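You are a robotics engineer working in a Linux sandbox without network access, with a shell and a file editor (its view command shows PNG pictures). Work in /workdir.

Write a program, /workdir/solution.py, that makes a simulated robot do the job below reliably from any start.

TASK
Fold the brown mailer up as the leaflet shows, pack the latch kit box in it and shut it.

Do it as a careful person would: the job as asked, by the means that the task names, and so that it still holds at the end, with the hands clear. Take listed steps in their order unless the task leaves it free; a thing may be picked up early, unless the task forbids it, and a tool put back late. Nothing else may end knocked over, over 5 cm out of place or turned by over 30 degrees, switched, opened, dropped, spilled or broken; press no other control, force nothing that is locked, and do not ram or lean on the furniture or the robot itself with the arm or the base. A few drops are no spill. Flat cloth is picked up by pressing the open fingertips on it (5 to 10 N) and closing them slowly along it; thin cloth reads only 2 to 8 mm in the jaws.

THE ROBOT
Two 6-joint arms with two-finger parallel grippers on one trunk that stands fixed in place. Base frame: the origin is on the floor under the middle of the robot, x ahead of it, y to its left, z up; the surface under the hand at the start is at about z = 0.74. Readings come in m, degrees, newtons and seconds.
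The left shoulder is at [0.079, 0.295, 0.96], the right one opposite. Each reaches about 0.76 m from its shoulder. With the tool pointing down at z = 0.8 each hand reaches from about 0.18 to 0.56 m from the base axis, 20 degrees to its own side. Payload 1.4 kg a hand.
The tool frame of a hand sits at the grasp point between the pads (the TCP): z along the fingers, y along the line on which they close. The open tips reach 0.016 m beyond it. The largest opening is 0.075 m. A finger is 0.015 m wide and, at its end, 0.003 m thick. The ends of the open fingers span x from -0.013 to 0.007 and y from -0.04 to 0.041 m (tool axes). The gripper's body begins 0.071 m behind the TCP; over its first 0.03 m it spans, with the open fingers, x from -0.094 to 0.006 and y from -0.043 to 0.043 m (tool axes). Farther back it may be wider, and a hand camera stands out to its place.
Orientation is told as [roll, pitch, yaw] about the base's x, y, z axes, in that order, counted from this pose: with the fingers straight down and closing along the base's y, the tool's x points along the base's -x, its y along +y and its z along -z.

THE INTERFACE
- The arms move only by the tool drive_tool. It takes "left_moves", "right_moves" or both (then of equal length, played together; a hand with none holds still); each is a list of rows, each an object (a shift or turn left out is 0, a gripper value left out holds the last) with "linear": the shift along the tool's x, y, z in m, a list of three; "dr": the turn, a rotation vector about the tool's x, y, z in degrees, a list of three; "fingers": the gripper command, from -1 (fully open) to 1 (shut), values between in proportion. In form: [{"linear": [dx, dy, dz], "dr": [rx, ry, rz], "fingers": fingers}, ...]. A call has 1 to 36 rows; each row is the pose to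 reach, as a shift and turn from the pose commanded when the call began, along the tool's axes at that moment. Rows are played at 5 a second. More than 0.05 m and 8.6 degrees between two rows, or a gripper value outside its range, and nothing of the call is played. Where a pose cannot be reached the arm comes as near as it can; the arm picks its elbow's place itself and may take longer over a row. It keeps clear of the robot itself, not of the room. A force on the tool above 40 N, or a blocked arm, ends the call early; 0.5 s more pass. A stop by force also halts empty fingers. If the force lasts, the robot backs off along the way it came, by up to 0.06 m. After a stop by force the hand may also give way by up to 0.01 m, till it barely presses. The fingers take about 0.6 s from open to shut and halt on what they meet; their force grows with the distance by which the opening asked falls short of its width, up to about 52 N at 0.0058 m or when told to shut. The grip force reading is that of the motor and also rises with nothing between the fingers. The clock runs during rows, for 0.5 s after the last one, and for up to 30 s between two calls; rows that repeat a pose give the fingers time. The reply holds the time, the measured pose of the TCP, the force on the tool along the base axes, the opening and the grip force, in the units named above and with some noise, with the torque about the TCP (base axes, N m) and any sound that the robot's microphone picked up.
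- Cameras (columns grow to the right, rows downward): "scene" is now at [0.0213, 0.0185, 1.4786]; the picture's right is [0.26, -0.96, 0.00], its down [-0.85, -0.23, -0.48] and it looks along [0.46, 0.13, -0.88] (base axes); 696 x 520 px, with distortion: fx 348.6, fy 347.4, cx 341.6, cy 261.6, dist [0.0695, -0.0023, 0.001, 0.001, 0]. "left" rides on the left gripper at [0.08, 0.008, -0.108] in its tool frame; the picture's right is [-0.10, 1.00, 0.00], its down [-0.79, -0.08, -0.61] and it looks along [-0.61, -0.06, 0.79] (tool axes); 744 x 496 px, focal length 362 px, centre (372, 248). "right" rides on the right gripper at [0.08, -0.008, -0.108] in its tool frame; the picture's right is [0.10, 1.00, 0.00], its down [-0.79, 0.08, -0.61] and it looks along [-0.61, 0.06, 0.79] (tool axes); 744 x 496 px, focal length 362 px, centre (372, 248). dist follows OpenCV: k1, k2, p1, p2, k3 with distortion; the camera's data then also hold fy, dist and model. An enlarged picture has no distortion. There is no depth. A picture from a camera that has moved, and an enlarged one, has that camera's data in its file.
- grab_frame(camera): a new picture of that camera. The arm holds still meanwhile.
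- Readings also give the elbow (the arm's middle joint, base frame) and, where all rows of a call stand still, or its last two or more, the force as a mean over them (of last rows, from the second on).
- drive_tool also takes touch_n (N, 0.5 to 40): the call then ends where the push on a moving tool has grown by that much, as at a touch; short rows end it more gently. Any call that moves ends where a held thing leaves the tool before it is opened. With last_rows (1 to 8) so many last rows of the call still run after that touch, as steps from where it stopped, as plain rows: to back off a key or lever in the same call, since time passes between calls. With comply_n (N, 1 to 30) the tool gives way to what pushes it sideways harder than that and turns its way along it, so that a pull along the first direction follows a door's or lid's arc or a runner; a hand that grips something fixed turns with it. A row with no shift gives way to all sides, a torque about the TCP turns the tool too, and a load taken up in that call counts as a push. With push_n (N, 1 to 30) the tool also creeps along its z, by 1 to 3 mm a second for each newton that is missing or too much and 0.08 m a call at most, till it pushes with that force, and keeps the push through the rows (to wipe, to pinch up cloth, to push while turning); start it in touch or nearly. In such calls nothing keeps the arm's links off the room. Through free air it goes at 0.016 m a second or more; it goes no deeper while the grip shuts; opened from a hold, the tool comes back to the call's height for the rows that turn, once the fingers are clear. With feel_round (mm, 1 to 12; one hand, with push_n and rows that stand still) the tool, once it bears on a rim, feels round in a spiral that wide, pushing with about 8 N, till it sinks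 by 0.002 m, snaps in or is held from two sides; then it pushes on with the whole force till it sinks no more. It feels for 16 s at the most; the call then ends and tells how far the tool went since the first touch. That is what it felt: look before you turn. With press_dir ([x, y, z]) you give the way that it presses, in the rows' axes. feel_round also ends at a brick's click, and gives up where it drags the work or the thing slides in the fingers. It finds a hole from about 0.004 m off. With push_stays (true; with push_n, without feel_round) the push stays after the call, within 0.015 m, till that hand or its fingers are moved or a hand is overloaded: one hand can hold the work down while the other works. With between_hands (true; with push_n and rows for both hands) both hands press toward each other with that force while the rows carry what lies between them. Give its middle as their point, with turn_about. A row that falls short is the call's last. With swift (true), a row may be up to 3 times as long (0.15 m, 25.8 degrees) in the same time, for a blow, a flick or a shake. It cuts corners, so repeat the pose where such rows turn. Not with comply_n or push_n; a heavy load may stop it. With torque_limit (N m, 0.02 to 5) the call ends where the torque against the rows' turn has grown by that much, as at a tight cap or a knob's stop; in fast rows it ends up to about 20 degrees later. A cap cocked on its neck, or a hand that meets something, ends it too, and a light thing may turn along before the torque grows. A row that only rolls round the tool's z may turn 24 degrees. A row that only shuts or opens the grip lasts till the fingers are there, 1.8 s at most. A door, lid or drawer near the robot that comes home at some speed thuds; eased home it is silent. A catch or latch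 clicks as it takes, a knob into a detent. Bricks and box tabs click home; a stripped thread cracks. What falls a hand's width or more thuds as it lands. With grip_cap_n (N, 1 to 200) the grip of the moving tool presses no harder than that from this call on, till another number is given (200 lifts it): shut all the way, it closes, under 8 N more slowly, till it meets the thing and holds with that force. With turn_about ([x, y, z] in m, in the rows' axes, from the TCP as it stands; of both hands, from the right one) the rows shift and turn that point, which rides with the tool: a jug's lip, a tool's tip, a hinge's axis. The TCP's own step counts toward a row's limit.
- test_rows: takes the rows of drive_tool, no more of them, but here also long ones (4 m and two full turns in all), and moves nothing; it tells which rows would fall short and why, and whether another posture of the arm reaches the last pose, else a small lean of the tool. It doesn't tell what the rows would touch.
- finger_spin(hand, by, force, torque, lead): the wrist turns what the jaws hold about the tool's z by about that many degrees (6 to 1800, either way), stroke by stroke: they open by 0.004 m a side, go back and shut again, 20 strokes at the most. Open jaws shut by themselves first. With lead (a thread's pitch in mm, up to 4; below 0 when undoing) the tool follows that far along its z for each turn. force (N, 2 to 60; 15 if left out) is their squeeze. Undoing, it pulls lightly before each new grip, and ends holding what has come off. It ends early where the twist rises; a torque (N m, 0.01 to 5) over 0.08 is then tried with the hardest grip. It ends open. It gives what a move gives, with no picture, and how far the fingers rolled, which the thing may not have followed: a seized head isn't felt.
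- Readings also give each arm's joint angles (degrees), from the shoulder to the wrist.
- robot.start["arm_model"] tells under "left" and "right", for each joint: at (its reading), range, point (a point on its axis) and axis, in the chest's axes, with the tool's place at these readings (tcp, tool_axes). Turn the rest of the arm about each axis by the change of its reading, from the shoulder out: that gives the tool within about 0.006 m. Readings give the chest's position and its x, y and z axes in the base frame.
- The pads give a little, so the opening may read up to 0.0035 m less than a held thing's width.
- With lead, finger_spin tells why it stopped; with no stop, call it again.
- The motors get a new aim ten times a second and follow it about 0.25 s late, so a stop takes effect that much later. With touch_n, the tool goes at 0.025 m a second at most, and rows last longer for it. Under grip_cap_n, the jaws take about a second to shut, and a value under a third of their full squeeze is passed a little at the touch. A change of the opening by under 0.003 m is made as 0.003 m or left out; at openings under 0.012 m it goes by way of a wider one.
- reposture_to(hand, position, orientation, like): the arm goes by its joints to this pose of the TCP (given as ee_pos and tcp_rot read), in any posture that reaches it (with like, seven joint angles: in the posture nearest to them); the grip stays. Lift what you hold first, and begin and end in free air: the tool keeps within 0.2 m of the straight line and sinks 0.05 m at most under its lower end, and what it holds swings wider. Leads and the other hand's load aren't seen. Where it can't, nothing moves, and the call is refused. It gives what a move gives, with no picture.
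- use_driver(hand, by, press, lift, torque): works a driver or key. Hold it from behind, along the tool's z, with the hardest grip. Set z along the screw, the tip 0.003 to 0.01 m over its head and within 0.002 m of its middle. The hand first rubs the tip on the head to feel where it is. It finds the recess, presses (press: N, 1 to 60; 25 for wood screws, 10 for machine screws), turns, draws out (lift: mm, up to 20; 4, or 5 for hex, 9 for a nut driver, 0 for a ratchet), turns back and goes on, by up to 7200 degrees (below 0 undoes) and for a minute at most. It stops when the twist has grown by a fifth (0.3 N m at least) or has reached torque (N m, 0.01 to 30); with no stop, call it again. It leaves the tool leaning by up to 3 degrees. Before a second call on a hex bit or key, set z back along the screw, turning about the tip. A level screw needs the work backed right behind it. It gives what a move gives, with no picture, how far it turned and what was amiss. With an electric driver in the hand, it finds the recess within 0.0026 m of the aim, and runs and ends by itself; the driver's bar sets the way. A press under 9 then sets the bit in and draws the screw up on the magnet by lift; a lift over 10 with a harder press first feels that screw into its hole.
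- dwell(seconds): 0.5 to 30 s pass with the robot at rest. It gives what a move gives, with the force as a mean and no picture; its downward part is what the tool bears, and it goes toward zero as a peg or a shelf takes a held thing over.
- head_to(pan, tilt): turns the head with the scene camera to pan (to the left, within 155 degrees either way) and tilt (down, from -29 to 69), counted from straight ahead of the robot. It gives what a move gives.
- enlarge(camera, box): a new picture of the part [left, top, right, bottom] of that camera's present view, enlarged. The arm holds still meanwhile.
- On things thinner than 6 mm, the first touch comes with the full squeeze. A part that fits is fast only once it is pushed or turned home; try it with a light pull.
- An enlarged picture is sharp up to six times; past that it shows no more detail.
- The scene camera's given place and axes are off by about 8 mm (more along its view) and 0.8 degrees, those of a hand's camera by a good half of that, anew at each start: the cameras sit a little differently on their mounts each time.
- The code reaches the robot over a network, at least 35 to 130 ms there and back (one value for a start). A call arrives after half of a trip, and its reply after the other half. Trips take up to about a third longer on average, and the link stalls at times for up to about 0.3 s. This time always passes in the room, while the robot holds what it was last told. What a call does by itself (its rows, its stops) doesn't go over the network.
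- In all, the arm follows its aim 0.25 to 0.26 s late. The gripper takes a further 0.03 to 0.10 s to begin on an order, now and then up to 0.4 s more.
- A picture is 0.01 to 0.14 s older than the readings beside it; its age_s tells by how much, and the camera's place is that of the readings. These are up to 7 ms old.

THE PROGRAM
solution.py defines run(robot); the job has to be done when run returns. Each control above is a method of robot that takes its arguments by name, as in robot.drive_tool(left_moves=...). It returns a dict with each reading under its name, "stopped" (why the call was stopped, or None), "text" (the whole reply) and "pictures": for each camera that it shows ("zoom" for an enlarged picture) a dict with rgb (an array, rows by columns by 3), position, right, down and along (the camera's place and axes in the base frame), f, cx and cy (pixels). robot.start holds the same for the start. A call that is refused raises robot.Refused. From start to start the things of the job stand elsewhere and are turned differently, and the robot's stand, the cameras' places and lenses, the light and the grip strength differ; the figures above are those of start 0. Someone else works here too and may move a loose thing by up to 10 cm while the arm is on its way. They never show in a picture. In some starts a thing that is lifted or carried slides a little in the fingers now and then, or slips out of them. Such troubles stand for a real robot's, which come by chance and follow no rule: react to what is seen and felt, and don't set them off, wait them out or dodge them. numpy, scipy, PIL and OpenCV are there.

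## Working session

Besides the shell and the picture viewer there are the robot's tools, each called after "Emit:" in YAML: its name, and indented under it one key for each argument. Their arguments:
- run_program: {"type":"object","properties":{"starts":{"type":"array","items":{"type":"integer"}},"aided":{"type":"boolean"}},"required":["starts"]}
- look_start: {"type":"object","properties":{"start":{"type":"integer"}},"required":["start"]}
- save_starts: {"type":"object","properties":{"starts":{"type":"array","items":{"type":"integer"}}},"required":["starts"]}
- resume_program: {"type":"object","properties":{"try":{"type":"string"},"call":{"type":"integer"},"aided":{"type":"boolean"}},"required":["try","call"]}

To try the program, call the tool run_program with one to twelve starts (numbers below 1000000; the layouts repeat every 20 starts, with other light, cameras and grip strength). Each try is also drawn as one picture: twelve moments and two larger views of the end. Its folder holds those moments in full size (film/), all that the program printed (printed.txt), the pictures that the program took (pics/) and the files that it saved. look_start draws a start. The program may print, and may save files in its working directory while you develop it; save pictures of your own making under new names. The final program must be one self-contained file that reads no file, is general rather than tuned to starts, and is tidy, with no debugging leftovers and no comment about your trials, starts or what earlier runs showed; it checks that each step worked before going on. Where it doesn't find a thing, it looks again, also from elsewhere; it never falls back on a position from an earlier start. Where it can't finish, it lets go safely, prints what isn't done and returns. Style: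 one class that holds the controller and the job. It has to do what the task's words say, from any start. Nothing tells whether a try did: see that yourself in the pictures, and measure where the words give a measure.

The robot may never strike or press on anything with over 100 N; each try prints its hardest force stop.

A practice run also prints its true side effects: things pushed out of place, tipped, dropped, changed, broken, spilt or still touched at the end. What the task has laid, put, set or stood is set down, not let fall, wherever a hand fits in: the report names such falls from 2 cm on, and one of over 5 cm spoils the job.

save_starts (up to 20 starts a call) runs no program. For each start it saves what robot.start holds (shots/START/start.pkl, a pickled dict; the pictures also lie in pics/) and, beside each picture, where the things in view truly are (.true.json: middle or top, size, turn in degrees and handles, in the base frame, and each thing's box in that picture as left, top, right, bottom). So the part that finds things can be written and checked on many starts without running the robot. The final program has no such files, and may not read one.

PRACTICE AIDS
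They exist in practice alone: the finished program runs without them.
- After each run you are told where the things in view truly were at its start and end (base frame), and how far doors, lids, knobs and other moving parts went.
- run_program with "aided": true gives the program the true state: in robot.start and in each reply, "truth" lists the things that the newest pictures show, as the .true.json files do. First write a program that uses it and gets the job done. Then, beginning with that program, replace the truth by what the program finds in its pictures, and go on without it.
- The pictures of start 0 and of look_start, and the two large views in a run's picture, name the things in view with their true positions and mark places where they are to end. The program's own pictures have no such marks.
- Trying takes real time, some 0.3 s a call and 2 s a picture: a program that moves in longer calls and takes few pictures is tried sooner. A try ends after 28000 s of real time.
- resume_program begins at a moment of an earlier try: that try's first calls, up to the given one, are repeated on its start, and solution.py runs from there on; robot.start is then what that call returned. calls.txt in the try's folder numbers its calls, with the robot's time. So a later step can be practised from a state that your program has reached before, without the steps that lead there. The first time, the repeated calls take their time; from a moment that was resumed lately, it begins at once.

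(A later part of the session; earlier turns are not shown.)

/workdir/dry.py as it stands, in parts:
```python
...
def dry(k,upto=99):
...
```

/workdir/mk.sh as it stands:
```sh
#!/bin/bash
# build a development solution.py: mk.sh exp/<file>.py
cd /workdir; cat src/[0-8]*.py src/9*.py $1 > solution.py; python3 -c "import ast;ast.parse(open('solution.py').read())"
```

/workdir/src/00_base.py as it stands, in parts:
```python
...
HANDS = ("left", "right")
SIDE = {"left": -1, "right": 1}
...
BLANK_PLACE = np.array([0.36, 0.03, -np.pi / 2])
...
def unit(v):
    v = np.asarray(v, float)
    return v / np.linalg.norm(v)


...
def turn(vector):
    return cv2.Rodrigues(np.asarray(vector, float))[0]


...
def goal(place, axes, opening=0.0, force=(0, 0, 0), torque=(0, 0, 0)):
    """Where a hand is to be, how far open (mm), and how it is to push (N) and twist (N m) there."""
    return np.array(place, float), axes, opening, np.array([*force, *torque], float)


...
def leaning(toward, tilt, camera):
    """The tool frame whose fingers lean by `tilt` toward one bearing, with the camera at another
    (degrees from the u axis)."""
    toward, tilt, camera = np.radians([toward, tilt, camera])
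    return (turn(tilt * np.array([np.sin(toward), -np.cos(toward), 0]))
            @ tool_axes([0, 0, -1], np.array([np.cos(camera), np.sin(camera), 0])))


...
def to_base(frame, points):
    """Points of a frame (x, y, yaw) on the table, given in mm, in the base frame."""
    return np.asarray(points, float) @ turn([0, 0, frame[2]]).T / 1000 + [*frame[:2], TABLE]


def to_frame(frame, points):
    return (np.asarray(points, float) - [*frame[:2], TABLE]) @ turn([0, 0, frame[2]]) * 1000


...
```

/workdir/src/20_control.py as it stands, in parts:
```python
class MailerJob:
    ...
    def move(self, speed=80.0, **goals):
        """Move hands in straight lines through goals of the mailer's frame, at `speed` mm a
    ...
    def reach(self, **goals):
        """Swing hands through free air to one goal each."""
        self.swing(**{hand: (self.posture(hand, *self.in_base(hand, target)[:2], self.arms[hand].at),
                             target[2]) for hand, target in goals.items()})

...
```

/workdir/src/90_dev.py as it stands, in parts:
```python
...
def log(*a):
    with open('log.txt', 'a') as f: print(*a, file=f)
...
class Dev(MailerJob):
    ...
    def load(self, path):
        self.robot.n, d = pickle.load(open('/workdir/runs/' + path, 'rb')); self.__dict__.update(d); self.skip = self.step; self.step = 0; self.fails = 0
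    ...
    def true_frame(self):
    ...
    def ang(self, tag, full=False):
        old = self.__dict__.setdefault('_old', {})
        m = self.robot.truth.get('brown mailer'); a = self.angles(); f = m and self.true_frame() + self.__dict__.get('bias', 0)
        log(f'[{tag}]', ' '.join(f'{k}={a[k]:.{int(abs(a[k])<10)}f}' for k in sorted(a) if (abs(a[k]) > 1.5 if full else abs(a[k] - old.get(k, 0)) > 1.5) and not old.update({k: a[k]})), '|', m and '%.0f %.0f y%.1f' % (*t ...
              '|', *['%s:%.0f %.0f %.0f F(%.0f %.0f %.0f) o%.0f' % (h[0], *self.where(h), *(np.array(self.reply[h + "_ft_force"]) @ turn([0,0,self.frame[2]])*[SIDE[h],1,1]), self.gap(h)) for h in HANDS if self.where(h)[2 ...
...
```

View /workdir/v/a.png

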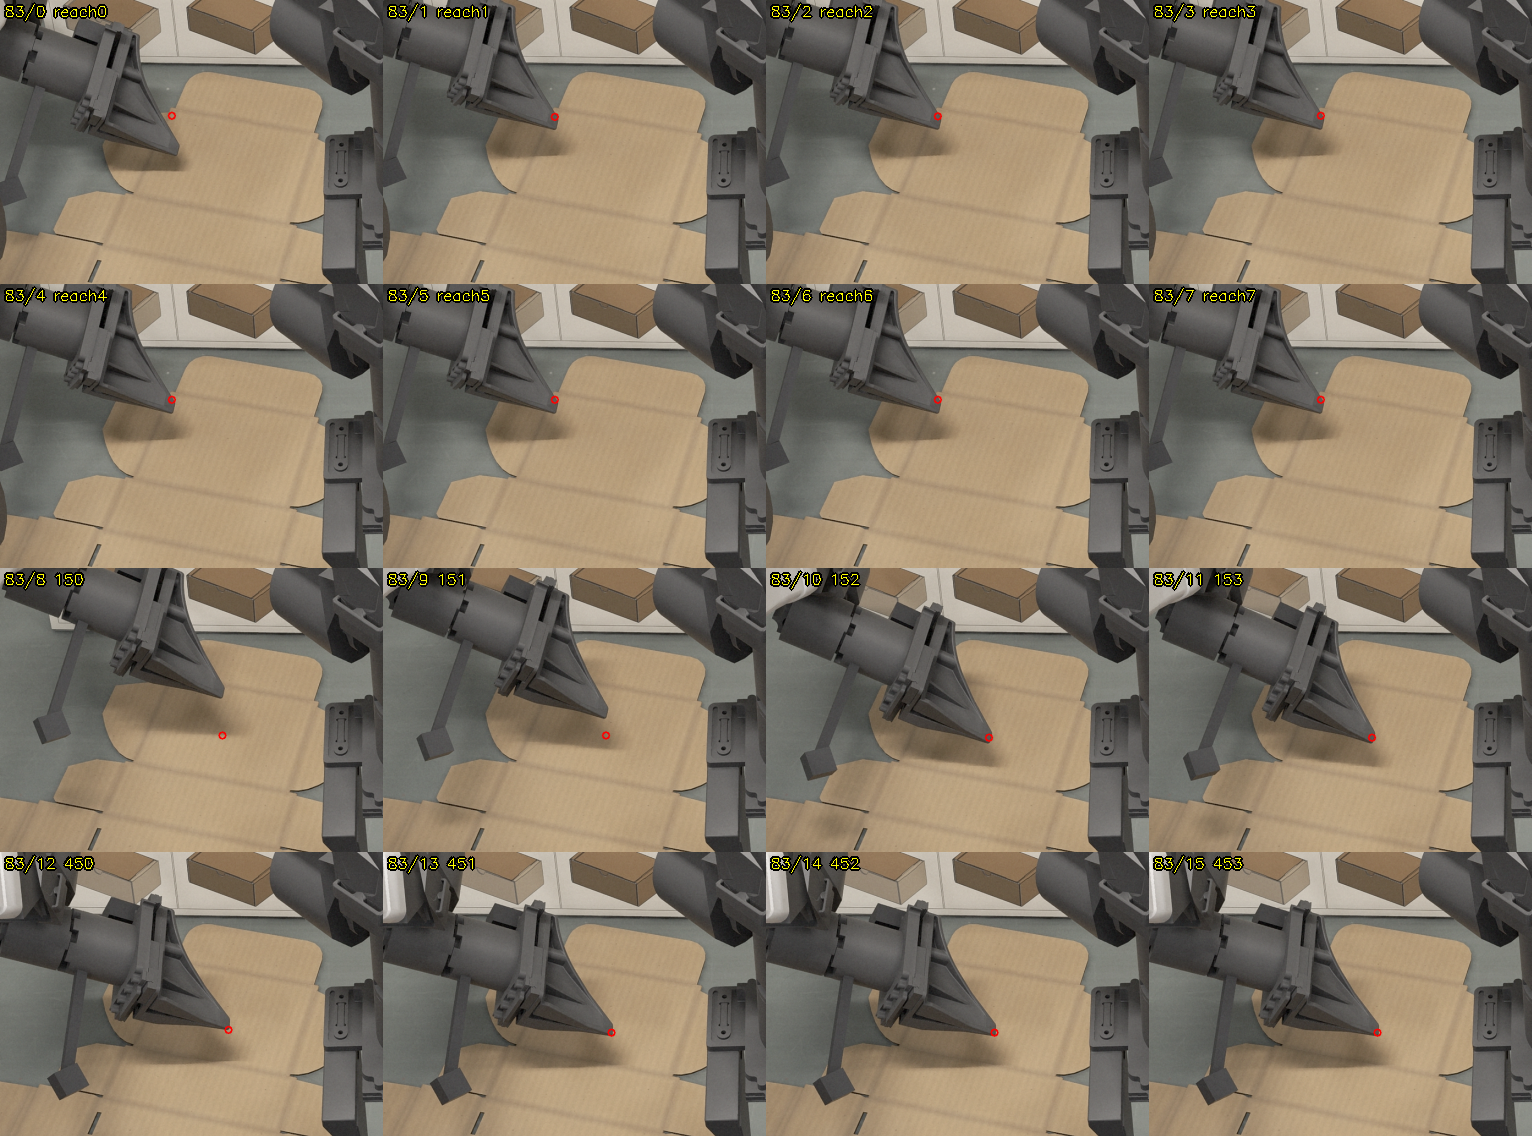

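```bash
cd /workdir
cat > rng.py <<'E'
"""joint ranges per step of the dry run"""
from dry import *
j=dry(int(sys.argv[1]) if len(sys.argv)>1 else 0)
R=collections.OrderedDict(); n=0; last=None
for who,fr,cr,plans,_ in j.trace:
    top=who.split('/')[0]; key=(top,sum(v>20 for v in cr.values()))
    for h,p in plans.items():
        for q,o,f in p:
            R.setdefault((key,who,h),[]).append(np.degrees(q))
for (key,who,h),Q in R.items():
    Q=np.array(Q); lo,hi=Q.min(0),Q.max(0)
    if lo[2]<52 or hi[3]>78 or lo[3]<-78 or lo[4]<20 or hi[4]>160 or hi[5]>108 or lo[5]<-108 or hi[2]>160:
        print(key[1],who[-40:],h,' '.join(f'{a:.0f}..{b:.0f}' for a,b in zip(lo[2:],hi[2:])),'| at min elbow',Q[Q[:,2].argmin()].round())
print(dict(j.miss))
E
OMP_NUM_THREADS=1 python3 rng.py; python3 - <<'E'
import pickle,numpy as np,glob
np.set_printoptions(precision=1,suppress=True,linewidth=200)
for k in (1,2,4,5,6,7,8,9,10):
    d=pickle.load(open(f'/workdir/runs/080_start{k}/cp_3.pkl','rb'))[1]
    print(k,*[ (np.degrees(a.error[:6]),a.error[6:9]*1000,np.degrees(a.error[9:11])) for a in d['arms'].values()],d['scene_error'][:3]*1000)
E
```

```text
0 survey/calibrate left 107..152 13..70 55..125 -74..109 | at min elbow [ 21.  11. 107.  51.  90.   0.]
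0 survey/calibrate right 51..130 -2..71 59..122 -74..101 | at min elbow [52. 47. 51. 70. 90. -0.]
0 clear_kit/set_kit_aside/carry_kit right 34..65 57..72 90..90 -48..18 | at min elbow [ 12.  72.  34.  72.  90. -48.]
0 clear_kit/set_kit_aside right 31..36 70..78 90..90 -48..-48 | at min elbow [ 12.  71.  31.  77.  90. -48.]
0 clear_kit/set_kit_aside/grip right 36..36 70..70 90..90 -48..-48 | at min elbow [ 12.  73.  36.  70.  90. -48.]
0 clear_kit/park right 36..108 72..78 90..90 -47..-31 | at min elbow [  9.  64.  36.  78.  90. -47.]
1 raise_back/reach left 38..109 30..64 30..46 -61..-1 | at min elbow [-7. 75. 38. 64. 30. -1.]
1 raise_back left 40..105 -9..61 15..30 -1..36 | at min elbow [-7. 76. 40. 61. 30. -1.]
1 raise_back/sweep left 65..109 -10..10 15..19 28..37 | at min elbow [ 2. 73. 65. 10. 19. 28.]
2 raise_back left 74..140 -17..57 12..28 -14..40 | at min elbow [ 3. 70. 74. -6. 16. 39.]
2 raise_back/sweep left 112..143 -21..-6 17..28 29..39 | at min elbow [  3.  40. 112. -13.  17.  39.]
2 fold_flap/steady/take_lid/reach left 80..82 58..72 13..32 -91..-19 | at min elbow [-10.  52.  80.  58.  13. -19.]
2 fold_flap/reach right 32..116 38..84 33..44 -74..-18 | at min elbow [  0.  78.  32.  84.  33. -18.]
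2 fold_flap right 35..130 -45..80 32..67 -16..59 | at min elbow [  1.  78.  35.  80.  33. -16.]
2 fold_flap/sweep right 47..130 -47..61 32..73 -7..63 | at min elbow [ 7. 77. 47. 61. 32. -6.]
4 fold_flap/reach left 35..74 69..86 32..35 -86..-25 | at min elbow [ -7.  76.  35.  86.  35. -25.]
4 fold_flap left 31..134 -44..86 33..59 -24..52 | at min elbow [ -4.  83.  31.  84.  34. -23.]
4 fold_flap/sweep left 38..135 -47..76 32..66 -19..56 | at min elbow [ -0.  81.  38.  76.  33. -18.]
12 pack/take_kit/reach right 31..102 73..79 90..90 -48..-33 | at min elbow [ 12.  67.  31.  79.  90. -48.]
12 pack/take_kit right 31..36 70..78 90..90 -48..-48 | at min elbow [ 12.  72.  31.  76.  90. -48.]
12 pack/take_kit/grip right 36..36 70..70 90..90 -48..-48 | at min elbow [ 12.  73.  36.  70.  90. -48.]
12 pack/take_kit/carry_kit right 34..34 72..72 90..90 -48..-48 | at min elbow [ 12.  72.  34.  72.  90. -48.]
12 fold_flap/reach right 31..102 73..86 37..86 -30..-10 | at min elbow [  2.  69.  31.  86.  37. -10.]
12 fold_flap right 31..127 -20..86 31..68 -11..60 | at min elbow [  3.  69.  31.  86.  35. -10.]
12 fold_flap/sweep right 40..128 -22..77 32..74 -5..64 | at min elbow [ 7. 66. 40. 77. 32. -5.]
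13 fold_flap/reach left 42..75 69..86 32..34 -85..-20 | at min elbow [ -6.  64.  42.  86.  34. -20.]
13 fold_flap left 35..131 -18..86 33..61 -19..53 | at min elbow [  1.  69.  35.  86.  33. -14.]
13 fold_flap/sweep left 38..132 -21..86 32..67 -17..58 | at min elbow [  1.  68.  38.  86.  33. -16.]
14 crease_tuck right 78..149 -86..41 36..64 -88..-56 | at min elbow [ 20.  31.  78.  41.  37. -56.]
15 shut_lid/tuck_in right 32..129 -1..84 47..49 -70..-53 | at min elbow [ 20.  48.  32.  84.  47. -62.]
15 shut_lid/tuck_in/sweep right 43..124 -9..68 46..65 -53..-47 | at min elbow [ 27.  48.  43.  68.  48. -53.]
{'fold_flap/reach left': 6, 'split roll_side/reach': 1.0, 'fold_flap/reach right': 9, 'fold_flap right': 3, 'fold_flap left': 3}
1 (array([ 0.1, -0.1,  0.1, -2.2, -1.6,  1.3]), array([-1.6,  0.6, -1.6]), array([ 0.1, -0.7])) (array([ 0.1,  0.4, -0.4,  0.4,  1.8,  1.9]), array([ 1.6, -0.6, -2.9]), array([ 0., -1.])) [ 2.9 -5.2 -5. ]
2 (array([ 0.2,  0.4,  0.7,  1.1, -0.4,  1. ]), array([ 9. , -2.2, -2. ]), array([ 0.1, -1.4])) (array([-0.4,  0.3,  0.1, -1.5,  0.4, -3.5]), array([-9. ,  2.2, -2.2]), array([-0. , -1.2])) [ -2.6   7.2 -10.5]
4 (array([-0.6, -0. , -0.1, -3.8, -0.6,  1.5]), array([-5.9,  0.9, -0.8]), array([-0. , -0.8])) (array([-0. ,  0.2, -0.6, -1.2, -0.8,  0.9]), array([ 5.9, -0.9, -2.1]), array([-0.1, -0.5])) [ 16.8  -3.2 -14.8]
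5 (array([ 0.2,  0.6,  0. , -1.5,  1.6,  3.7]), array([-0.8, -0.9, -1.7]), array([ 0. , -1.4])) (array([-0.1,  0.8, -0.2, -1. , -1.2,  1.2]), array([ 0.8,  0.9, -2.8]), array([-0.1, -1.5])) [-3.9  5.1 -3.2]
6 (array([-1.1,  0.2, -0.2,  0.4, -1.2,  1.6]), array([-6.7, -1.1, -2.2]), array([ 0. , -0.7])) (array([ 1. ,  0.3, -0.1,  1.4,  1.3, -0.5]), array([ 6.7,  1.1, -3.3]), array([-0. , -1.1])) [-5.7 -2.2 -2.4]
7 (array([ 0.5,  0.3,  0.2, -2.2,  2. ,  1. ]), array([ 4.1, -3.1, -1.5]), array([-0.2, -1.2])) (array([-0.1,  0.3, -0.4, -3.2, -0.3, -3.9]), array([-4.1,  3.1, -1.4]), array([ 0., -1.])) [-7.8  1.6  7.5]
8 (array([-0.7, -0.1,  0.6,  5.1, -1.4, -4.1]), array([ 4. , -2.4, -3.8]), array([ 0.4, -0.7])) (array([-0.5,  0.4, -0.2,  3.9, -2.1, -1.4]), array([-4. ,  2.4, -4.4]), array([-0.4, -0.9])) [-19.7   3.5 -18.4]
9 (array([-0.2,  0.4,  0.1,  0.9, -0.5,  2.4]), array([ 3.5,  2.3, -3.1]), array([ 0.2, -1.2])) (array([-0.3,  0. ,  0.1, -0.8, -2.1,  1.2]), array([-3.5, -2.3, -1. ]), array([ 0. , -0.6])) [-12.   -2.2  -4.7]
10 (array([-0.3,  0.6, -0.1,  0. , -0.5,  3.5]), array([-1.1, -0.7, -2.8]), array([ 0.2, -1.4])) (array([ 0.3,  0.6, -0. , -0.1,  0.4,  2.1]), array([ 1.1,  0.7, -1.6]), array([ 0. , -1.3])) [-2.8  0.1 -3.7]
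```

```bash
cd /workdir; for k in 1 2 4 5 6 7 8 9 10; do echo "## $k"; awk '/^=== 3 /,/^=== 4/' runs/080_start$k/log.txt | grep -E "^\[(bite|prised|30|75|over)|measure" | head -8 | sed -e 's/measure [0-9.]* at \[[^]]*\]//' | cut -c1-75 | paste - - - | cut -c1-220; done; for k in 1 2 4 5 6 7 8 9 10; do echo "## $k"; awk '/^=== 4 /,/^=== 5/' runs/080_start$k/log.txt | grep -E "^\[(tipped|20|75|142|over)|measure" | sed -e 's/measure [0-9.]* at \[[^]]*\]//' | cut -c1-85 | tail -7 | paste - - - ; done
```

```text
## 1
   err [ 0.6  0.1 -0. ] 	[bite]  | 0 -2 y-0.1 | r:56 -91 -0 F(-0 0 22) o67	[prised] F=2.9 | 0 -1 y-0.1 | r:55 -82 15 F(1 -2 20) o58
   err [1.2 0.4 0.1] 	[bite]  | 0 -3 y-0.2 | r:57 -90 -0 F(1 0 22) o69	[prised]  | 0 -2 y-0.2 | r:56 -81 15 F(1 -2 20) o58
   err [1.2 0.4 0. ] 	[30 [ 10 -15 -20]]  | 1 -1 y-0.1 | l:44 31 2 F(3 -2 21) o36 r:55 -70 34 F(0	
## 2
   err [ 0.6 -0.   0. ] 	[bite]  | 0 -3 y-0.2 | r:57 -90 -0 F(1 -1 22) o68	[prised] F=12 | -0 1 y-0.0 | r:55 -84 16 F(1 -2 20) o60
   err [1.5 0.2 0.1] 	[bite]  | 0 -3 y-0.3 | r:58 -91 -0 F(1 -1 21) o67	[prised] F=45 | -1 -0 y-0.3 | r:57 -85 16 F(1 -2 21) o58
   err [1.5 0.3 0.2] 	[30 [0 1 0]] F=28 | 0 -1 y-0.1 | l:43 30 -0 F(-0 1 19) o36 r:65 -93 25 F(1 	
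## 4
   err [ 0.5  0.1 -0. ] 	[bite]  | 0 -1 y0.0 | r:57 -88 -0 F(0 -1 22) o68	[prised] F=13 | -0 2 y0.1 | r:55 -81 16 F(1 0 19) o59
   err [1.7 0.5 0.2] 	[bite]  | 0 -2 y-0.2 | r:57 -87 -1 F(0 -1 21) o68	[prised] F=49 | -0 -0 y-0.1 | r:54 -82 16 F(1 -2 20) o60
   err [1.5 0.3 0.1] 	[30 [ 1 -1 -4]] F=33 | 1 -1 y0.0 | l:44 34 2 F(2 -1 19) o35 r:64 -89 27 F(1	
## 5
   err [ 0.6 -0.   0. ] 	[bite]  | -0 -1 y-0.1 | r:55 -89 0 F(0 -0 22) o66	[prised] F=10 | -1 2 y-0.0 | r:53 -83 15 F(1 -2 20) o58
   err [1.6 0.1 0.2] 	[bite]  | -0 -2 y-0.3 | r:55 -89 -0 F(0 -1 20) o69	[prised] F=45 | -0 1 y-0.2 | r:54 -82 16 F(0 -1 19) o61
   err [1.7 0.3 0.2] 	[30 [ 0  1 -1]] F=29 | 0 -2 y-0.2 | l:44 30 1 F(1 -1 20) o36 r:65 -92 25 F(	
## 6
   err [0.5 0.2 0. ] 	[bite]  | 0 -3 y-0.2 | r:55 -91 -1 F(-1 -0 21) o67	[prised] F=12 | -0 -1 y-0.0 | r:54 -82 14 F(0 -2 20) o57
   err [1.5 0.4 0.2] 	[bite]  | 0 -4 y-0.3 | r:56 -90 -1 F(-0 -1 21) o68	[prised] F=46 | 0 -2 y-0.2 | r:55 -83 15 F(0 -2 21) o61
   err [1.5 0.5 0.1] 	[30 [ 0  0 -4]] F=31 | 1 -1 y0.1 | l:44 31 -0 F(1 -0 19) o36 r:65 -90 27 F(	
## 7
   err [ 0.6  0.1 -0.1] 	[bite]  | 0 -3 y-0.2 | r:56 -90 0 F(1 -2 22) o68	[prised] F=34 | -0 -2 y-0.1 | r:54 -85 17 F(3 -4 21) o62
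   err [1.6 0.3 0.1] 	[bite] F=11 | 0 -4 y-0.3 | r:56 -91 -0 F(3 -1 21) o67	[prised] F=44 | -0 -2 y-0.2 | r:54 -86 16 F(2 -3 19) o58
   err [1.6 0.3 0.1] 	[30 [ 3  1 -3]] F=32 | 1 -2 y-0.0 | l:46 31 1 F(2 -1 21) o36 r:62 -91 27 F(	
## 8
   err [0.9 0.5 0. ] 	[bite]  | 1 -2 y-0.1 | r:57 -92 -1 F(-1 -0 20) o69	[prised] F=12 | 0 -1 y-0.2 | r:56 -82 14 F(0 -0 19) o58
   err [1.7 0.7 0.2] 	[bite]  | 1 -4 y-0.3 | r:57 -92 -1 F(-1 0 20) o68	[prised] F=44 | 0 0 y-0.4 | r:56 -84 14 F(0 -2 16) o59
   err [1.7 0.9 0.2] 	[30 [ 0  0 -3]] F=31 | 1 -2 y-0.1 | l:43 28 -2 F(0 2 16) o36 r:65 -91 27 F(	
## 9
   err [ 0.7  0.1 -0. ] 	[bite]  | 0 -1 y0.0 | r:57 -88 -1 F(1 -1 21) o69	[prised] F=11 | -1 3 y0.1 | r:54 -82 15 F(0 1 20) o58
   err [1.7 0.2 0.1] 	[bite]  | 0 -2 y-0.2 | r:57 -88 -1 F(2 -2 21) o69	[prised] F=44 | -1 2 y-0.2 | r:56 -81 16 F(1 -0 25) o60
   err [1.7 0.3 0.1] 	[30 [ 1  0 -2]] F=31 | 0 -2 y-0.1 | l:44 29 -0 F(2 1 19) o36 r:64 -91 26 F(	
## 10
   err [ 0.5 -0.2 -0. ] 	[bite]  | -0 -2 y-0.1 | r:55 -91 -0 F(-1 1 21) o69	[prised] F=12 | -0 1 y0.0 | r:54 -83 16 F(1 -1 21) o60
   err [ 1.2 -0.1  0.1] 	[bite]  | -0 -3 y-0.2 | r:56 -89 0 F(0 1 21) o69	[prised] F=43 | -1 2 y-0.0 | r:55 -82 16 F(1 -3 22) o59
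   err [1.1 0.  0. ] 	[30 [-1  1 -1]] F=29 | 0 -1 y-0.0 | l:44 28 0 F(1 -2 19) o36 r:66 -92 25 F(	
## 1
   err [0.1 0.4 0. ] wL=15/21	[20 [-5  5  9]] B=15 F=85 eRB=1.3 lid=7.6 oR=0.8 wL=30 | 1 0 y-0.4 | l:81 178 38 F(-0	[75 [-2  6 -3]] B=76 wL=13 | 1 0 y-0.5 | l:79 84 125 F(3 4 -1) o0
   err [0.  0.6 0. ] lid=11/1 B=23/30	[142 [-3  4  1]] eLB=-2.2 eRB=-2.3 lid=12 | 0 -4 y0.8 | l:69 -48 82 F(1 2 1) o0	[over] eLB=-5.6 eRB=-5.6 | 0 -4 y0.8 |
   err [-0.   0.2 -0. ] 		
## 2
   err [0.  0.3 0. ] 	[20 [-5  4  8]] B=14 F=85 eRB=1.3 lid=7.1 oR=0.8 wL=30 | 1 0 y-0.3 | l:82 178 39 F(4 	[75 [-3  8 -4]] B=76 wL=13 | 1 0 y-0.3 | l:79 83 123 F(4 3 -2) o0
   err [-0.   0.2  0. ] lid=11/1 B=24/31	[142 [-2  6  3]] eLB=-2.4 eRB=-2.4 lid=12 | 0 -2 y0.5 | l:68 -46 82 F(1 1 2) o0	[over] eLB=-6.0 eRB=-6.0 lid=11 | -0 -2 y0.6 |
   err [-0.1 -0.4  0.1] 		
## 4
   err [0.3 0.8 0. ] 	[20 [-10   5  12]] B=12 F=84 lid=6.6 oR=0.5 tR=0.9 wL=29 | 2 2 y-1.9 | l:87 179 35 F(	[75 [-5  7 -1]] B=77 wL=15 | 2 2 y-1.9 | l:81 86 123 F(3 4 -1) o0
   err [ 0.1  0.5 -0.1] 	[142 [-3  5  3]] eLB=-2.0 eRB=-2.1 lid=12 | 0 -2 y0.3 | l:69 -46 83 F(1 1 2) o0	[over] eLB=-5.0 eRB=-5.0 | 0 -2 y0.3 |
   err [0.1 0.2 0. ] 		
## 5
   err [0.1 0.1 0.1] 	[20 [-6  4  8]] B=14 F=85 eRB=1.3 lid=7.7 oR=0.8 tR=1.0 wL=29 | 0 0 y-0.3 | l:82 179 	[75 [-4  8 -3]] B=77 wL=13 | 0 0 y-0.3 | l:80 83 123 F(2 3 -2) o0
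   err [0.2 0.4 0. ] lid=10/0 B=23/30	[142 [-3  6  4]] eLB=-2.4 eRB=-2.4 lid=12 | 1 -3 y0.3 | l:69 -45 83 F(-1 1 3) o0	[over] eLB=-5.8 eRB=-5.8 | 0 -3 y0.3 |
   err [ 0.2 -0.4  0.1] 		
## 6
   err [0.3 0.4 0.1] 	[20 [-10   1   7]] B=14 F=84 lid=7.3 oR=0.7 tR=1.0 wL=28 | 1 1 y-0.7 | l:86 181 41 F(	[75 [-4  7 -1]] B=76 lid=5.3 wL=14 | 1 0 y-0.7 | l:80 86 123 F(1 6 -3) o0
   err [0.1 0.6 0.1] lid=8/1 B=25/31	[142 [-2  4  2]] eLB=-2.0 eRB=-2.1 lid=12 | 1 -3 y0.2 | l:68 -47 83 F(2 2 3) o0	[over] eLB=-5.0 eRB=-5.0 | 1 -3 y0.2 |
   err [0.2 0.1 0.1] 		
## 7
   err [ 0.4  0.4 -0. ] 	[20 [-5  4  9]] B=14 F=85 eRB=1.3 lid=6.8 oR=0.8 wL=30 | 1 0 y-0.3 | l:82 178 38 F(4 	[75 [-3  8 -3]] B=76 wL=13 | 1 -0 y-0.3 | l:79 83 123 F(1 2 -1) o0
   err [0.2 0.5 0.1] lid=10/1 B=24/30	[142 [-2  6  3]] eLB=-2.3 eRB=-2.4 lid=12 | 0 -3 y0.4 | l:68 -45 82 F(1 1 3) o0	[over] eLB=-5.6 eRB=-5.6 | 0 -4 y0.4 |
   err [0.2 0.1 0. ] 		
## 8
   err [ 0.2  0.7 -0.1] wL=1/14	[20 [-8  3  8]] B=14 F=85 eRB=1.3 lid=7.3 oR=0.7 wL=29 | 1 0 y-0.3 | l:84 179 39 F(1 	[75 [-5  7 -3]] B=77 lid=4.9 wL=14 | 1 0 y-0.4 | l:82 84 124 F(2 4 -2) o0
   err [-0.1  0.7  0.1] wL=3/13 lid=10/1 B=25/31	[142 [-2  6  5]] eLB=-2.1 eRB=-2.2 lid=11 | 1 -3 y0.3 | l:68 -44 84 F(0 1 2) o0	[over] eLB=-5.0 eRB=-5.0 | 1 -3 y0.4 |
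   err [0.1 0.1 0.1] 		
## 9
   err [-0.   0.3  0.1] 	[20 [-8  4  8]] B=14 F=85 eRB=1.2 lid=6.8 oR=0.8 wL=29 | 0 0 y-0.3 | l:84 178 39 F(1 	[75 [-3  6 -3]] B=77 wL=13 | 0 0 y-0.3 | l:80 84 125 F(1 4 -2) o0
   err [0.  0.2 0.1] lid=11/1 B=24/31	[142 [-3  5  2]] eLB=-2.5 eRB=-2.6 lid=13 | 0 -3 y0.1 | l:69 -47 83 F(0 2 3) o0	[over] eLB=-6.1 eRB=-6.1 lid=11 | 0 -3 y0.2 |
   err [0. 0. 0.] 		
## 10
   err [-0.1  0.1  0. ] 	[20 [-6  4  9]] B=13 F=86 eRB=1.2 lid=7.3 oR=0.8 wL=29 | 0 0 y-0.3 | l:82 178 38 F(-0	[75 [-3  5 -6]] B=76 wL=13 | 0 1 y-0.4 | l:79 81 126 F(0 3 -2) o0
   err [-0.1 -0.   0. ] lid=10/1 B=24/30	[142 [-2  4  1]] eLB=-2.3 eRB=-2.4 lid=13 | 0 -2 y0.2 | l:68 -48 82 F(0 1 2) o0	[over] eLB=-6.0 eRB=-6.0 lid=11 | 0 -3 y0.2 |
   err [-0.2 -0.3  0. ] 		
```

```bash
cd /workdir; for k in 1 2 3 4 5 6 7 8 9 10; do echo "$k" $(awk '/^=== 0 /,/^=== 3/' runs/080_start$k/log.txt | grep -E "measure 0.[7-9]|measure 1" | head -6 | sed -e 's/.*at \(\[[^]]*\]\).*/\1/'); done; python3 -c "
import pickle,numpy as np
np.set_printoptions(precision=1,suppress=True,linewidth=200)
d=pickle.load(open('/workdir/runs/080_start3/cp_2.pkl','rb'))[1]
print(*[ (np.degrees(a.error[:6]),a.error[6:9]*1000,np.degrees(a.error[9:11])) for a in d['arms'].values()])"; grep -h "gripped" runs/080_start*/log.txt | cut -c1-80 | head -20; sed -n 1,16p runs/080_start3/log.txt | cut -c1-150
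```

```text
1 [ 336.8 133.9 -118.6] [359.2 33.8 -92.5] [356.8 39.6 -92.5]
2 [ 311.8 111.9 -106.4] [362.2 33.3 -91.2] [365.6 25.9 -91.2]
3 [ 419.1 87. -128.7] [ 386.8 39.6 -106.2] [ 380.8 37. -102.9] [ 377.6 35.7 -100.8] [375.3 35.3 -99.4] [373. 34.4 -98. ]
4 [ 398.7 231.2 -114.4] [358.6 32.9 -92.8] [358.8 32.3 -92.2] [343.4 35.8 -92.2]
5 [375.5 251. -63.2] [374. 33.1 -88.1] [367.1 31.3 -89.3] [365.9 31. -89.6] [369.6 25.4 -89.5]
6 [328. 211.2 -54.3] [372.2 33.9 -85.1] [365.3 30.6 -87.7] [371.1 31.5 -87.6]
7 [ 344.9 272.5 -105.5] [360.1 31.6 -92.4] [368.5 30.1 -92.3]
8 [ 357.6 199.5 -102.3] [356. 27.7 -90. ] [375.8 23.8 -90.1]
9 [457.2 202.4 -90.1] [371.8 43.1 -90.1] [363.4 34. -90.3] [375.4 36.1 -90.3]
10 [ 302. 140.9 -107.5] [359.5 30.5 -92.6] [359.5 30.7 -92.5] [362.7 30.6 -92.5]
(array([-0.6,  0.6,  0.2, -0.4, -0.4, -0.4]), array([-2.5, -1.4, -1.3]), array([ 0.1, -1.4])) (array([ 0.2,  0.5,  0.4, -0.4, -0.9, -3.2]), array([ 2.5,  1.4, -0.3]), array([-0.1, -1.3]))
[gripped]  | 0 -0 y0.0 | r:287 149 6 F(-1 -0 2) o50
[gripped]  | -0 0 y0.1 | r:172 355 6 F(-1 1 1) o51
[gripped] lid=1.1 wL=9.0 | -0 0 y0.1 | r:256 139 2 F(0 -1 0) o50
[gripped]  | 0 0 y0.1 | r:258 34 6 F(-0 -0 2) o50
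[gripped]  | -0 0 y0.1 | r:251 247 5 F(-0 0 2) o50
[gripped]  | -0 -0 y-0.0 | r:325 143 5 F(1 0 2) o50
[gripped]  | 0 0 y-0.1 | r:234 152 6 F(-0 -0 1) o50
[gripped]  | -0 0 y-0.0 | r:240 172 6 F(2 -0 1) o50
[gripped]  | 0 0 y-0.0 | r:350 -21 2 F(-1 2 1) o50
[gripped]  | -0 -0 y-0.1 | r:287 -42 6 F(0 2 2) o50
[gripped] wL=8.1 | 1 0 y-0.2 | r:268 123 4 F(-2 1 2) o50
[gripped]  | 0 0 y0.0 | r:237 211 4 F(2 -1 2) o50
[gripped]  | 0 -0 y-0.0 | r:352 114 7 F(0 -0 2) o50
[gripped]  | -0 -0 y-0.0 | r:382 112 4 F(0 -2 1) o50
=== 0 call 0 t 0 real 0: the arms could not be calibrated
blank [ 418.3   87.1 -128.8] bias [2.3 5.3 0.4]
views [0.94, 0.93, 0.95, 0.97, 0.94, 1.0, 0.99]
calibration left [0.3 0.6 0.1 0.8 0.2 1.2 1.7] [ 9.5 -0.3 11. ]
views [0.98, 0.97, 1.0, 0.98, 0.96, 1.0, 0.97]
calibration right [1.  0.4 1.  0.4 0.9 0.4 0.6] [ 6.4 -4.3 18. ]
  measure 0.98 at [ 419.1   87.  -128.7] err [ 0.8 -0.1  0.1] 
still [ 0.8 -0.1  0.1]
blank [ 412.3   84.4 -128.8] bias [-3.7  2.6  0.4]
=== 1 call 50 t 61 real 188: the kit box could not be set aside
kit [ 385.9 -184.4   91.4] ([0.387, -0.187, 0.754], 91.0, 0)
hover None ([0.387, -0.187, 0.754], 91.0, 0) [ 0. -0.]
[gripped]  | 0 0 y-0.1 | r:234 152 6 F(-0 -0 1) o50
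kit [ 547.3 -228.    59.5] ([0.548, -0.232, 0.754], 59.0, 0)
=== 2 call 65 t 80 real 248: the blank could not be squared up
  measure 0.24 at [372.   46.2 -94.1] err [-14.3   5.9  12.3] 
```

```bash
cd /workdir; cat > exp/t8.py <<'E'
def experiment(j):
    j.load('080_start3/cp_2.pkl'); self=j
    def drag(target,lean,press,pull,opening,speed=60):
        start = self.frame
        def spot(hand, share, w, press=0.0, pull=0.0):
            ends = [to_frame(start, to_base(start + k * (target - start), (135 * SIDE[hand], 20, w)))
                    * [SIDE[hand], 1, 1] for k in (share, share + 0.1)]
            axes = turn([0, 0, SIDE[hand] * (target[2] - start[2])]) @ leaning(*lean)
            return goal(ends[0], axes, opening, pull * unit(ends[1] - ends[0]) - [0, 0, press])
        self.reach(**{hand: spot(hand, 0, 50) for hand in HANDS})
        self.move(150, **{hand: [spot(hand, 0, 12)] for hand in HANDS})
        self.move(30, **{hand: [spot(hand, 0, 3), spot(hand, 0, 3, press)] for hand in HANDS}); j.ang('down')
        self.move(speed, **{hand: [spot(hand, k, 3, press, pull) for k in (0.1, 0.4, 0.8, 1.)] for hand in HANDS}); j.ang('pulled')
        self.move(60, **{hand: [spot(hand, 1, 3), spot(hand, 1, 60)] for hand in HANDS})
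        f=j.true_frame()+j.bias; self.frame=f; log('VAR',lean,press,pull,opening,speed,'asked',(target-start)*[1000,1000,57.3],'got',(f-start)*[1000,1000,57.3])
    drag(BLANK_PLACE,(170,25,-15),10,5,0)
    drag(BLANK_PLACE,(170,25,-15),10,5,0)
    s=1
    for v in [((170,25,-15),6,2.5,0),((170,25,-15),6,2.5,0),((170,25,-15),10,5,0),((170,25,-15),10,5,0),((170,25,-15),10,5,30),((170,25,-15),10,5,30),((170,8,-15),10,5,30),((170,8,-15),10,5,30),((180,45,0),10,5,30),((180,45,0),10,5,30),((170,25,-15),10,5,0,20),((170,25,-15),10,5,0,20)]:
        drag(j.frame+[.03*s,0,0],*v); s=-s
E
./mk.sh exp/t8.py
```

```text
(no output)
```

Emit:
resume_program:
  try: "080_start3"
  call: 65
  aided: true

```text
start 3: the program ran to its end; ended at 206 s after 70 calls; force stops 0; side effects: none; picture: runs/084_start3/film.png
truly, at the start (base frame, m): brown mailer middle [0.416, 0.082, 0.741], turned -129.0 degrees; latch kit box middle [0.387, -0.187, 0.754], turned 91.0 degrees; brown mailer inside top [0.419, 0.079, 0.743], turned -129.0 degrees; brown mailer front wall middle [0.346, 0.139, 0.741], turned to 0.0 degrees (shut 90.0, open 0.0); brown mailer right front ear middle [0.274, 0.048, 0.741], turned to -0.0 degrees (shut 90.0, open 0.0); brown mailer right inner wall middle [0.293, -0.069, 0.741], turned to 0.0 degrees (shut 90.0, open 0.0); brown mailer right back ear middle [0.412, -0.065, 0.741], turned to 0.0 degrees (shut 90.0, open 0.0); brown mailer right wall top middle [0.315, -0.042, 0.741], turned to 0.0 degrees (shut 90.0, open 0.0); brown mailer right lid wing middle [0.489, -0.114, 0.741], turned to 0.0 degrees (shut 90.0, open 0.0); brown mailer left front ear middle [0.421, 0.228, 0.741], turned to -0.0 degrees (shut 90.0,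 open 0.0); brown mailer right outer wall middle [0.337, -0.015, 0.741], turned to -0.0 degrees (shut 90.0, open 0.0); brown mailer left outer wall middle [0.495, 0.179, 0.741], turned to -0.0 degrees (shut 90.0, open 0.0); brown mailer back wall middle [0.487, 0.024, 0.741], turned to -0.0 degrees (shut 90.0, open 0.0); brown mailer left wall top middle [0.517, 0.206, 0.741], turned to 0.0 degrees (shut 90.0, open 0.0); brown mailer lid middle [0.555, -0.032, 0.741], turned to -0.0 degrees (shut 90.0, open 0.0); brown mailer left back ear middle [0.559, 0.115, 0.741], turned to 0.0 degrees (shut 90.0, open 0.0)
truly, at the end (base frame, m): brown mailer middle [0.424, 0.038, 0.742], turned -106.0 degrees; latch kit box middle [0.548, -0.232, 0.754], turned 59.0 degrees; brown mailer inside top [0.428, 0.037, 0.743], turned -106.0 degrees; brown mailer left outer wall middle [0.459, 0.159, 0.741], turned to -0.0 degrees (shut 90.0, open 0.0); brown mailer left wall top middle [0.468, 0.192, 0.742], turned to 0.6 degrees (shut 90.0, open 0.0); brown mailer right outer wall middle [0.39, -0.082, 0.741], turned to -0.0 degrees (shut 90.0, open 0.0); brown mailer right wall top middle [0.38, -0.115, 0.742], turned to 0.7 degrees (shut 90.0, open 0.0); brown mailer left inner wall middle [0.478, 0.225, 0.742], turned to 0.1 degrees (shut 90.0, open 0.0); brown mailer right inner wall middle [0.371, -0.148, 0.742], turned to -0.0 degrees (shut 90.0, open 0.0); brown mailer left back ear middle [0.542, 0.126, 0.742], turned to 0.2 degrees (shut 90.0, open 0.0); brown mailer right back ear middle [0.478, -0.098, 0.742], turned to 0.2 degrees (shut 90.0, open 0.0); brown mailer left front ear middle [0.37, 0.175, 0.742], turned to 0.2 degrees (shut 90.0, open 0.0); brown mailer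 right front ear middle [0.307, -0.049, 0.742], turned to 0.1 degrees (shut 90.0, open 0.0); brown mailer back wall middle [0.512, 0.014, 0.742], turned to 0.0 degrees (shut 90.0, open 0.0); brown mailer right lid wing middle [0.569, -0.112, 0.742], turned to 0.1 degrees (shut 90.0, open 0.0); brown mailer left lid wing middle [0.626, 0.09, 0.742], turned to 0.1 degrees (shut 90.0, open 0.0)
truly, parts that move: brown mailer front wall turns from 90 (shut) to 0 (open) degrees: 0 at the start, 0 to 0.2 on the way, 0.2 at the end; brown mailer right front ear turns from 90 (shut) to 0 (open) degrees: -0 at the start, -0 to 0.1 on the way, 0.1 at the end; brown mailer right inner wall turns from 90 (shut) to 0 (open) degrees: 0 at the start, 0 to 0 on the way, -0 at the end; brown mailer right back ear turns from 90 (shut) to 0 (open) degrees: 0 at the start, 0 to 0.2 on the way, 0.2 at the end; brown mailer right wall top turns from 90 (shut) to 0 (open) degrees: 0 at the start, 0 to 0.7 on the way, 0.7 at the end; brown mailer right lid wing turns from 90 (shut) to 0 (open) degrees: 0 at the start, 0 to 0.1 on the way, 0.1 at the end; brown mailer left front ear turns from 90 (shut) to 0 (open) degrees: -0 at the start, -0 to 0.2 on the way, 0.2 at the end; brown mailer right outer wall turns from 90 (shut) to 0 (open) degrees: -0 at the start, -0.1 to -0 on the way, -0 at the end
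DONE
```

```bash
cd /workdir; cat runs/084_start3/log.txt | grep -v "^\[down" | cut -c1-150
```

```text
[pulled]  | 50 5 y23.5 | l:45 -71 3 F(5 4 8) o0 r:170 88 3 F(2 -5 12) o0
VAR (170, 25, -15) 10 5 0 60 asked [-52.3 -54.4  38.8] got [-27.4 -42.1  23.5]
[pulled]  | 8 -5 y5.6 | l:119 -33 3 F(2 6 8) o0 r:145 29 3 F(-1 -6 12) o0
VAR (170, 25, -15) 10 5 0 60 asked [-24.9 -12.3  15.3] got [-6.7 -6.2  5.6]
[pulled]  | -3 16 y-0.9 | l:139 42 4 F(0 -4 6) o0 r:135 37 3 F(3 -5 9) o0
VAR (170, 25, -15) 6 2.5 0 60 asked [30.  0.  0.] got [18.6  0.7 -1. ]
[pulled]  | 1 -16 y-0.4 | l:132 -5 4 F(0 4 5) o0 r:143 -6 3 F(-2 3 5) o0
VAR (170, 25, -15) 6 2.5 0 60 asked [-30.   0.   0.] got [-16.3   2.1  -0.4]
[pulled]  | -5 24 y-0.7 | l:141 50 3 F(-0 -5 9) o0 r:132 46 3 F(2 -7 11) o0
VAR (170, 25, -15) 10 5 0 60 asked [30.  0.  0.] got [24.8  0.5 -0.7]
[pulled]  | 4 -20 y-0.3 | l:130 -10 3 F(0 5 10) o0 r:145 -12 2 F(-0 4 9) o0
VAR (170, 25, -15) 10 5 0 60 asked [-30.   0.   0.] got [-20.5   0.2  -0.4]
[pulled]  | -6 29 y-0.1 | l:143 56 3 F(0 -5 8) o30 r:130 53 3 F(3 -6 9) o30
VAR (170, 25, -15) 10 5 30 60 asked [30.  0.  0.] got [29.8  0.  -0.1]
[pulled]  | 4 -18 y-0.3 | l:130 -8 3 F(2 6 9) o30 r:144 -8 2 F(-2 4 10) o30
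VAR (170, 25, -15) 10 5 30 60 asked [-30.   0.   0.] got [-18.5   0.4  -0.3]
[pulled]  | -5 25 y0.2 | l:143 52 3 F(-1 -6 8) o30 r:131 51 3 F(3 -5 8) o30
VAR (170, 8, -15) 10 5 30 60 asked [30.  0.  0.] got [25.8 -0.   0.2]
[pulled]  | 4 -20 y-0.4 | l:130 -10 2 F(1 5 10) o30 r:144 -9 2 F(-2 5 8) o30
VAR (170, 8, -15) 10 5 30 60 asked [-30.   0.   0.] got [-20.6  -0.2  -0.6]
[pulled]  | -6 22 y0.6 | l:145 53 3 F(-2 -7 9) o30 r:131 50 2 F(0 -5 8) o30
VAR (180, 45, 0) 10 5 30 60 asked [30.  0.  0.] got [23.   0.7  0.5]
[pulled]  | 2 -8 y-2.0 | l:118 -46 4 F(0 2 11) o30 r:147 -11 0 F(-2 6 7) o30
VAR (180, 45, 0) 10 5 30 60 asked [-30.   0.   0.] got [-7.9 -0.2 -2.1]
[pulled]  | -8 28 y-0.9 | l:146 54 3 F(-2 -5 8) o0 r:131 49 3 F(2 -6 10) o0
VAR (170, 25, -15) 10 5 0 20 asked [30.  0.  0.] got [29.6  0.8 -0.9]
[pulled]  | 7 -25 y0.0 | l:129 -14 3 F(2 6 9) o0 r:147 -13 2 F(-1 5 10) o0
VAR (170, 25, -15) 10 5 0 20 asked [-30.   0.   0.] got [-25.7  -0.2  -0. ]
[end]  | 0 0 y0.0 | l:135 15 58 F(0 -0 -1) o0 r:137 16 60 F(0 0 -1) o0
```

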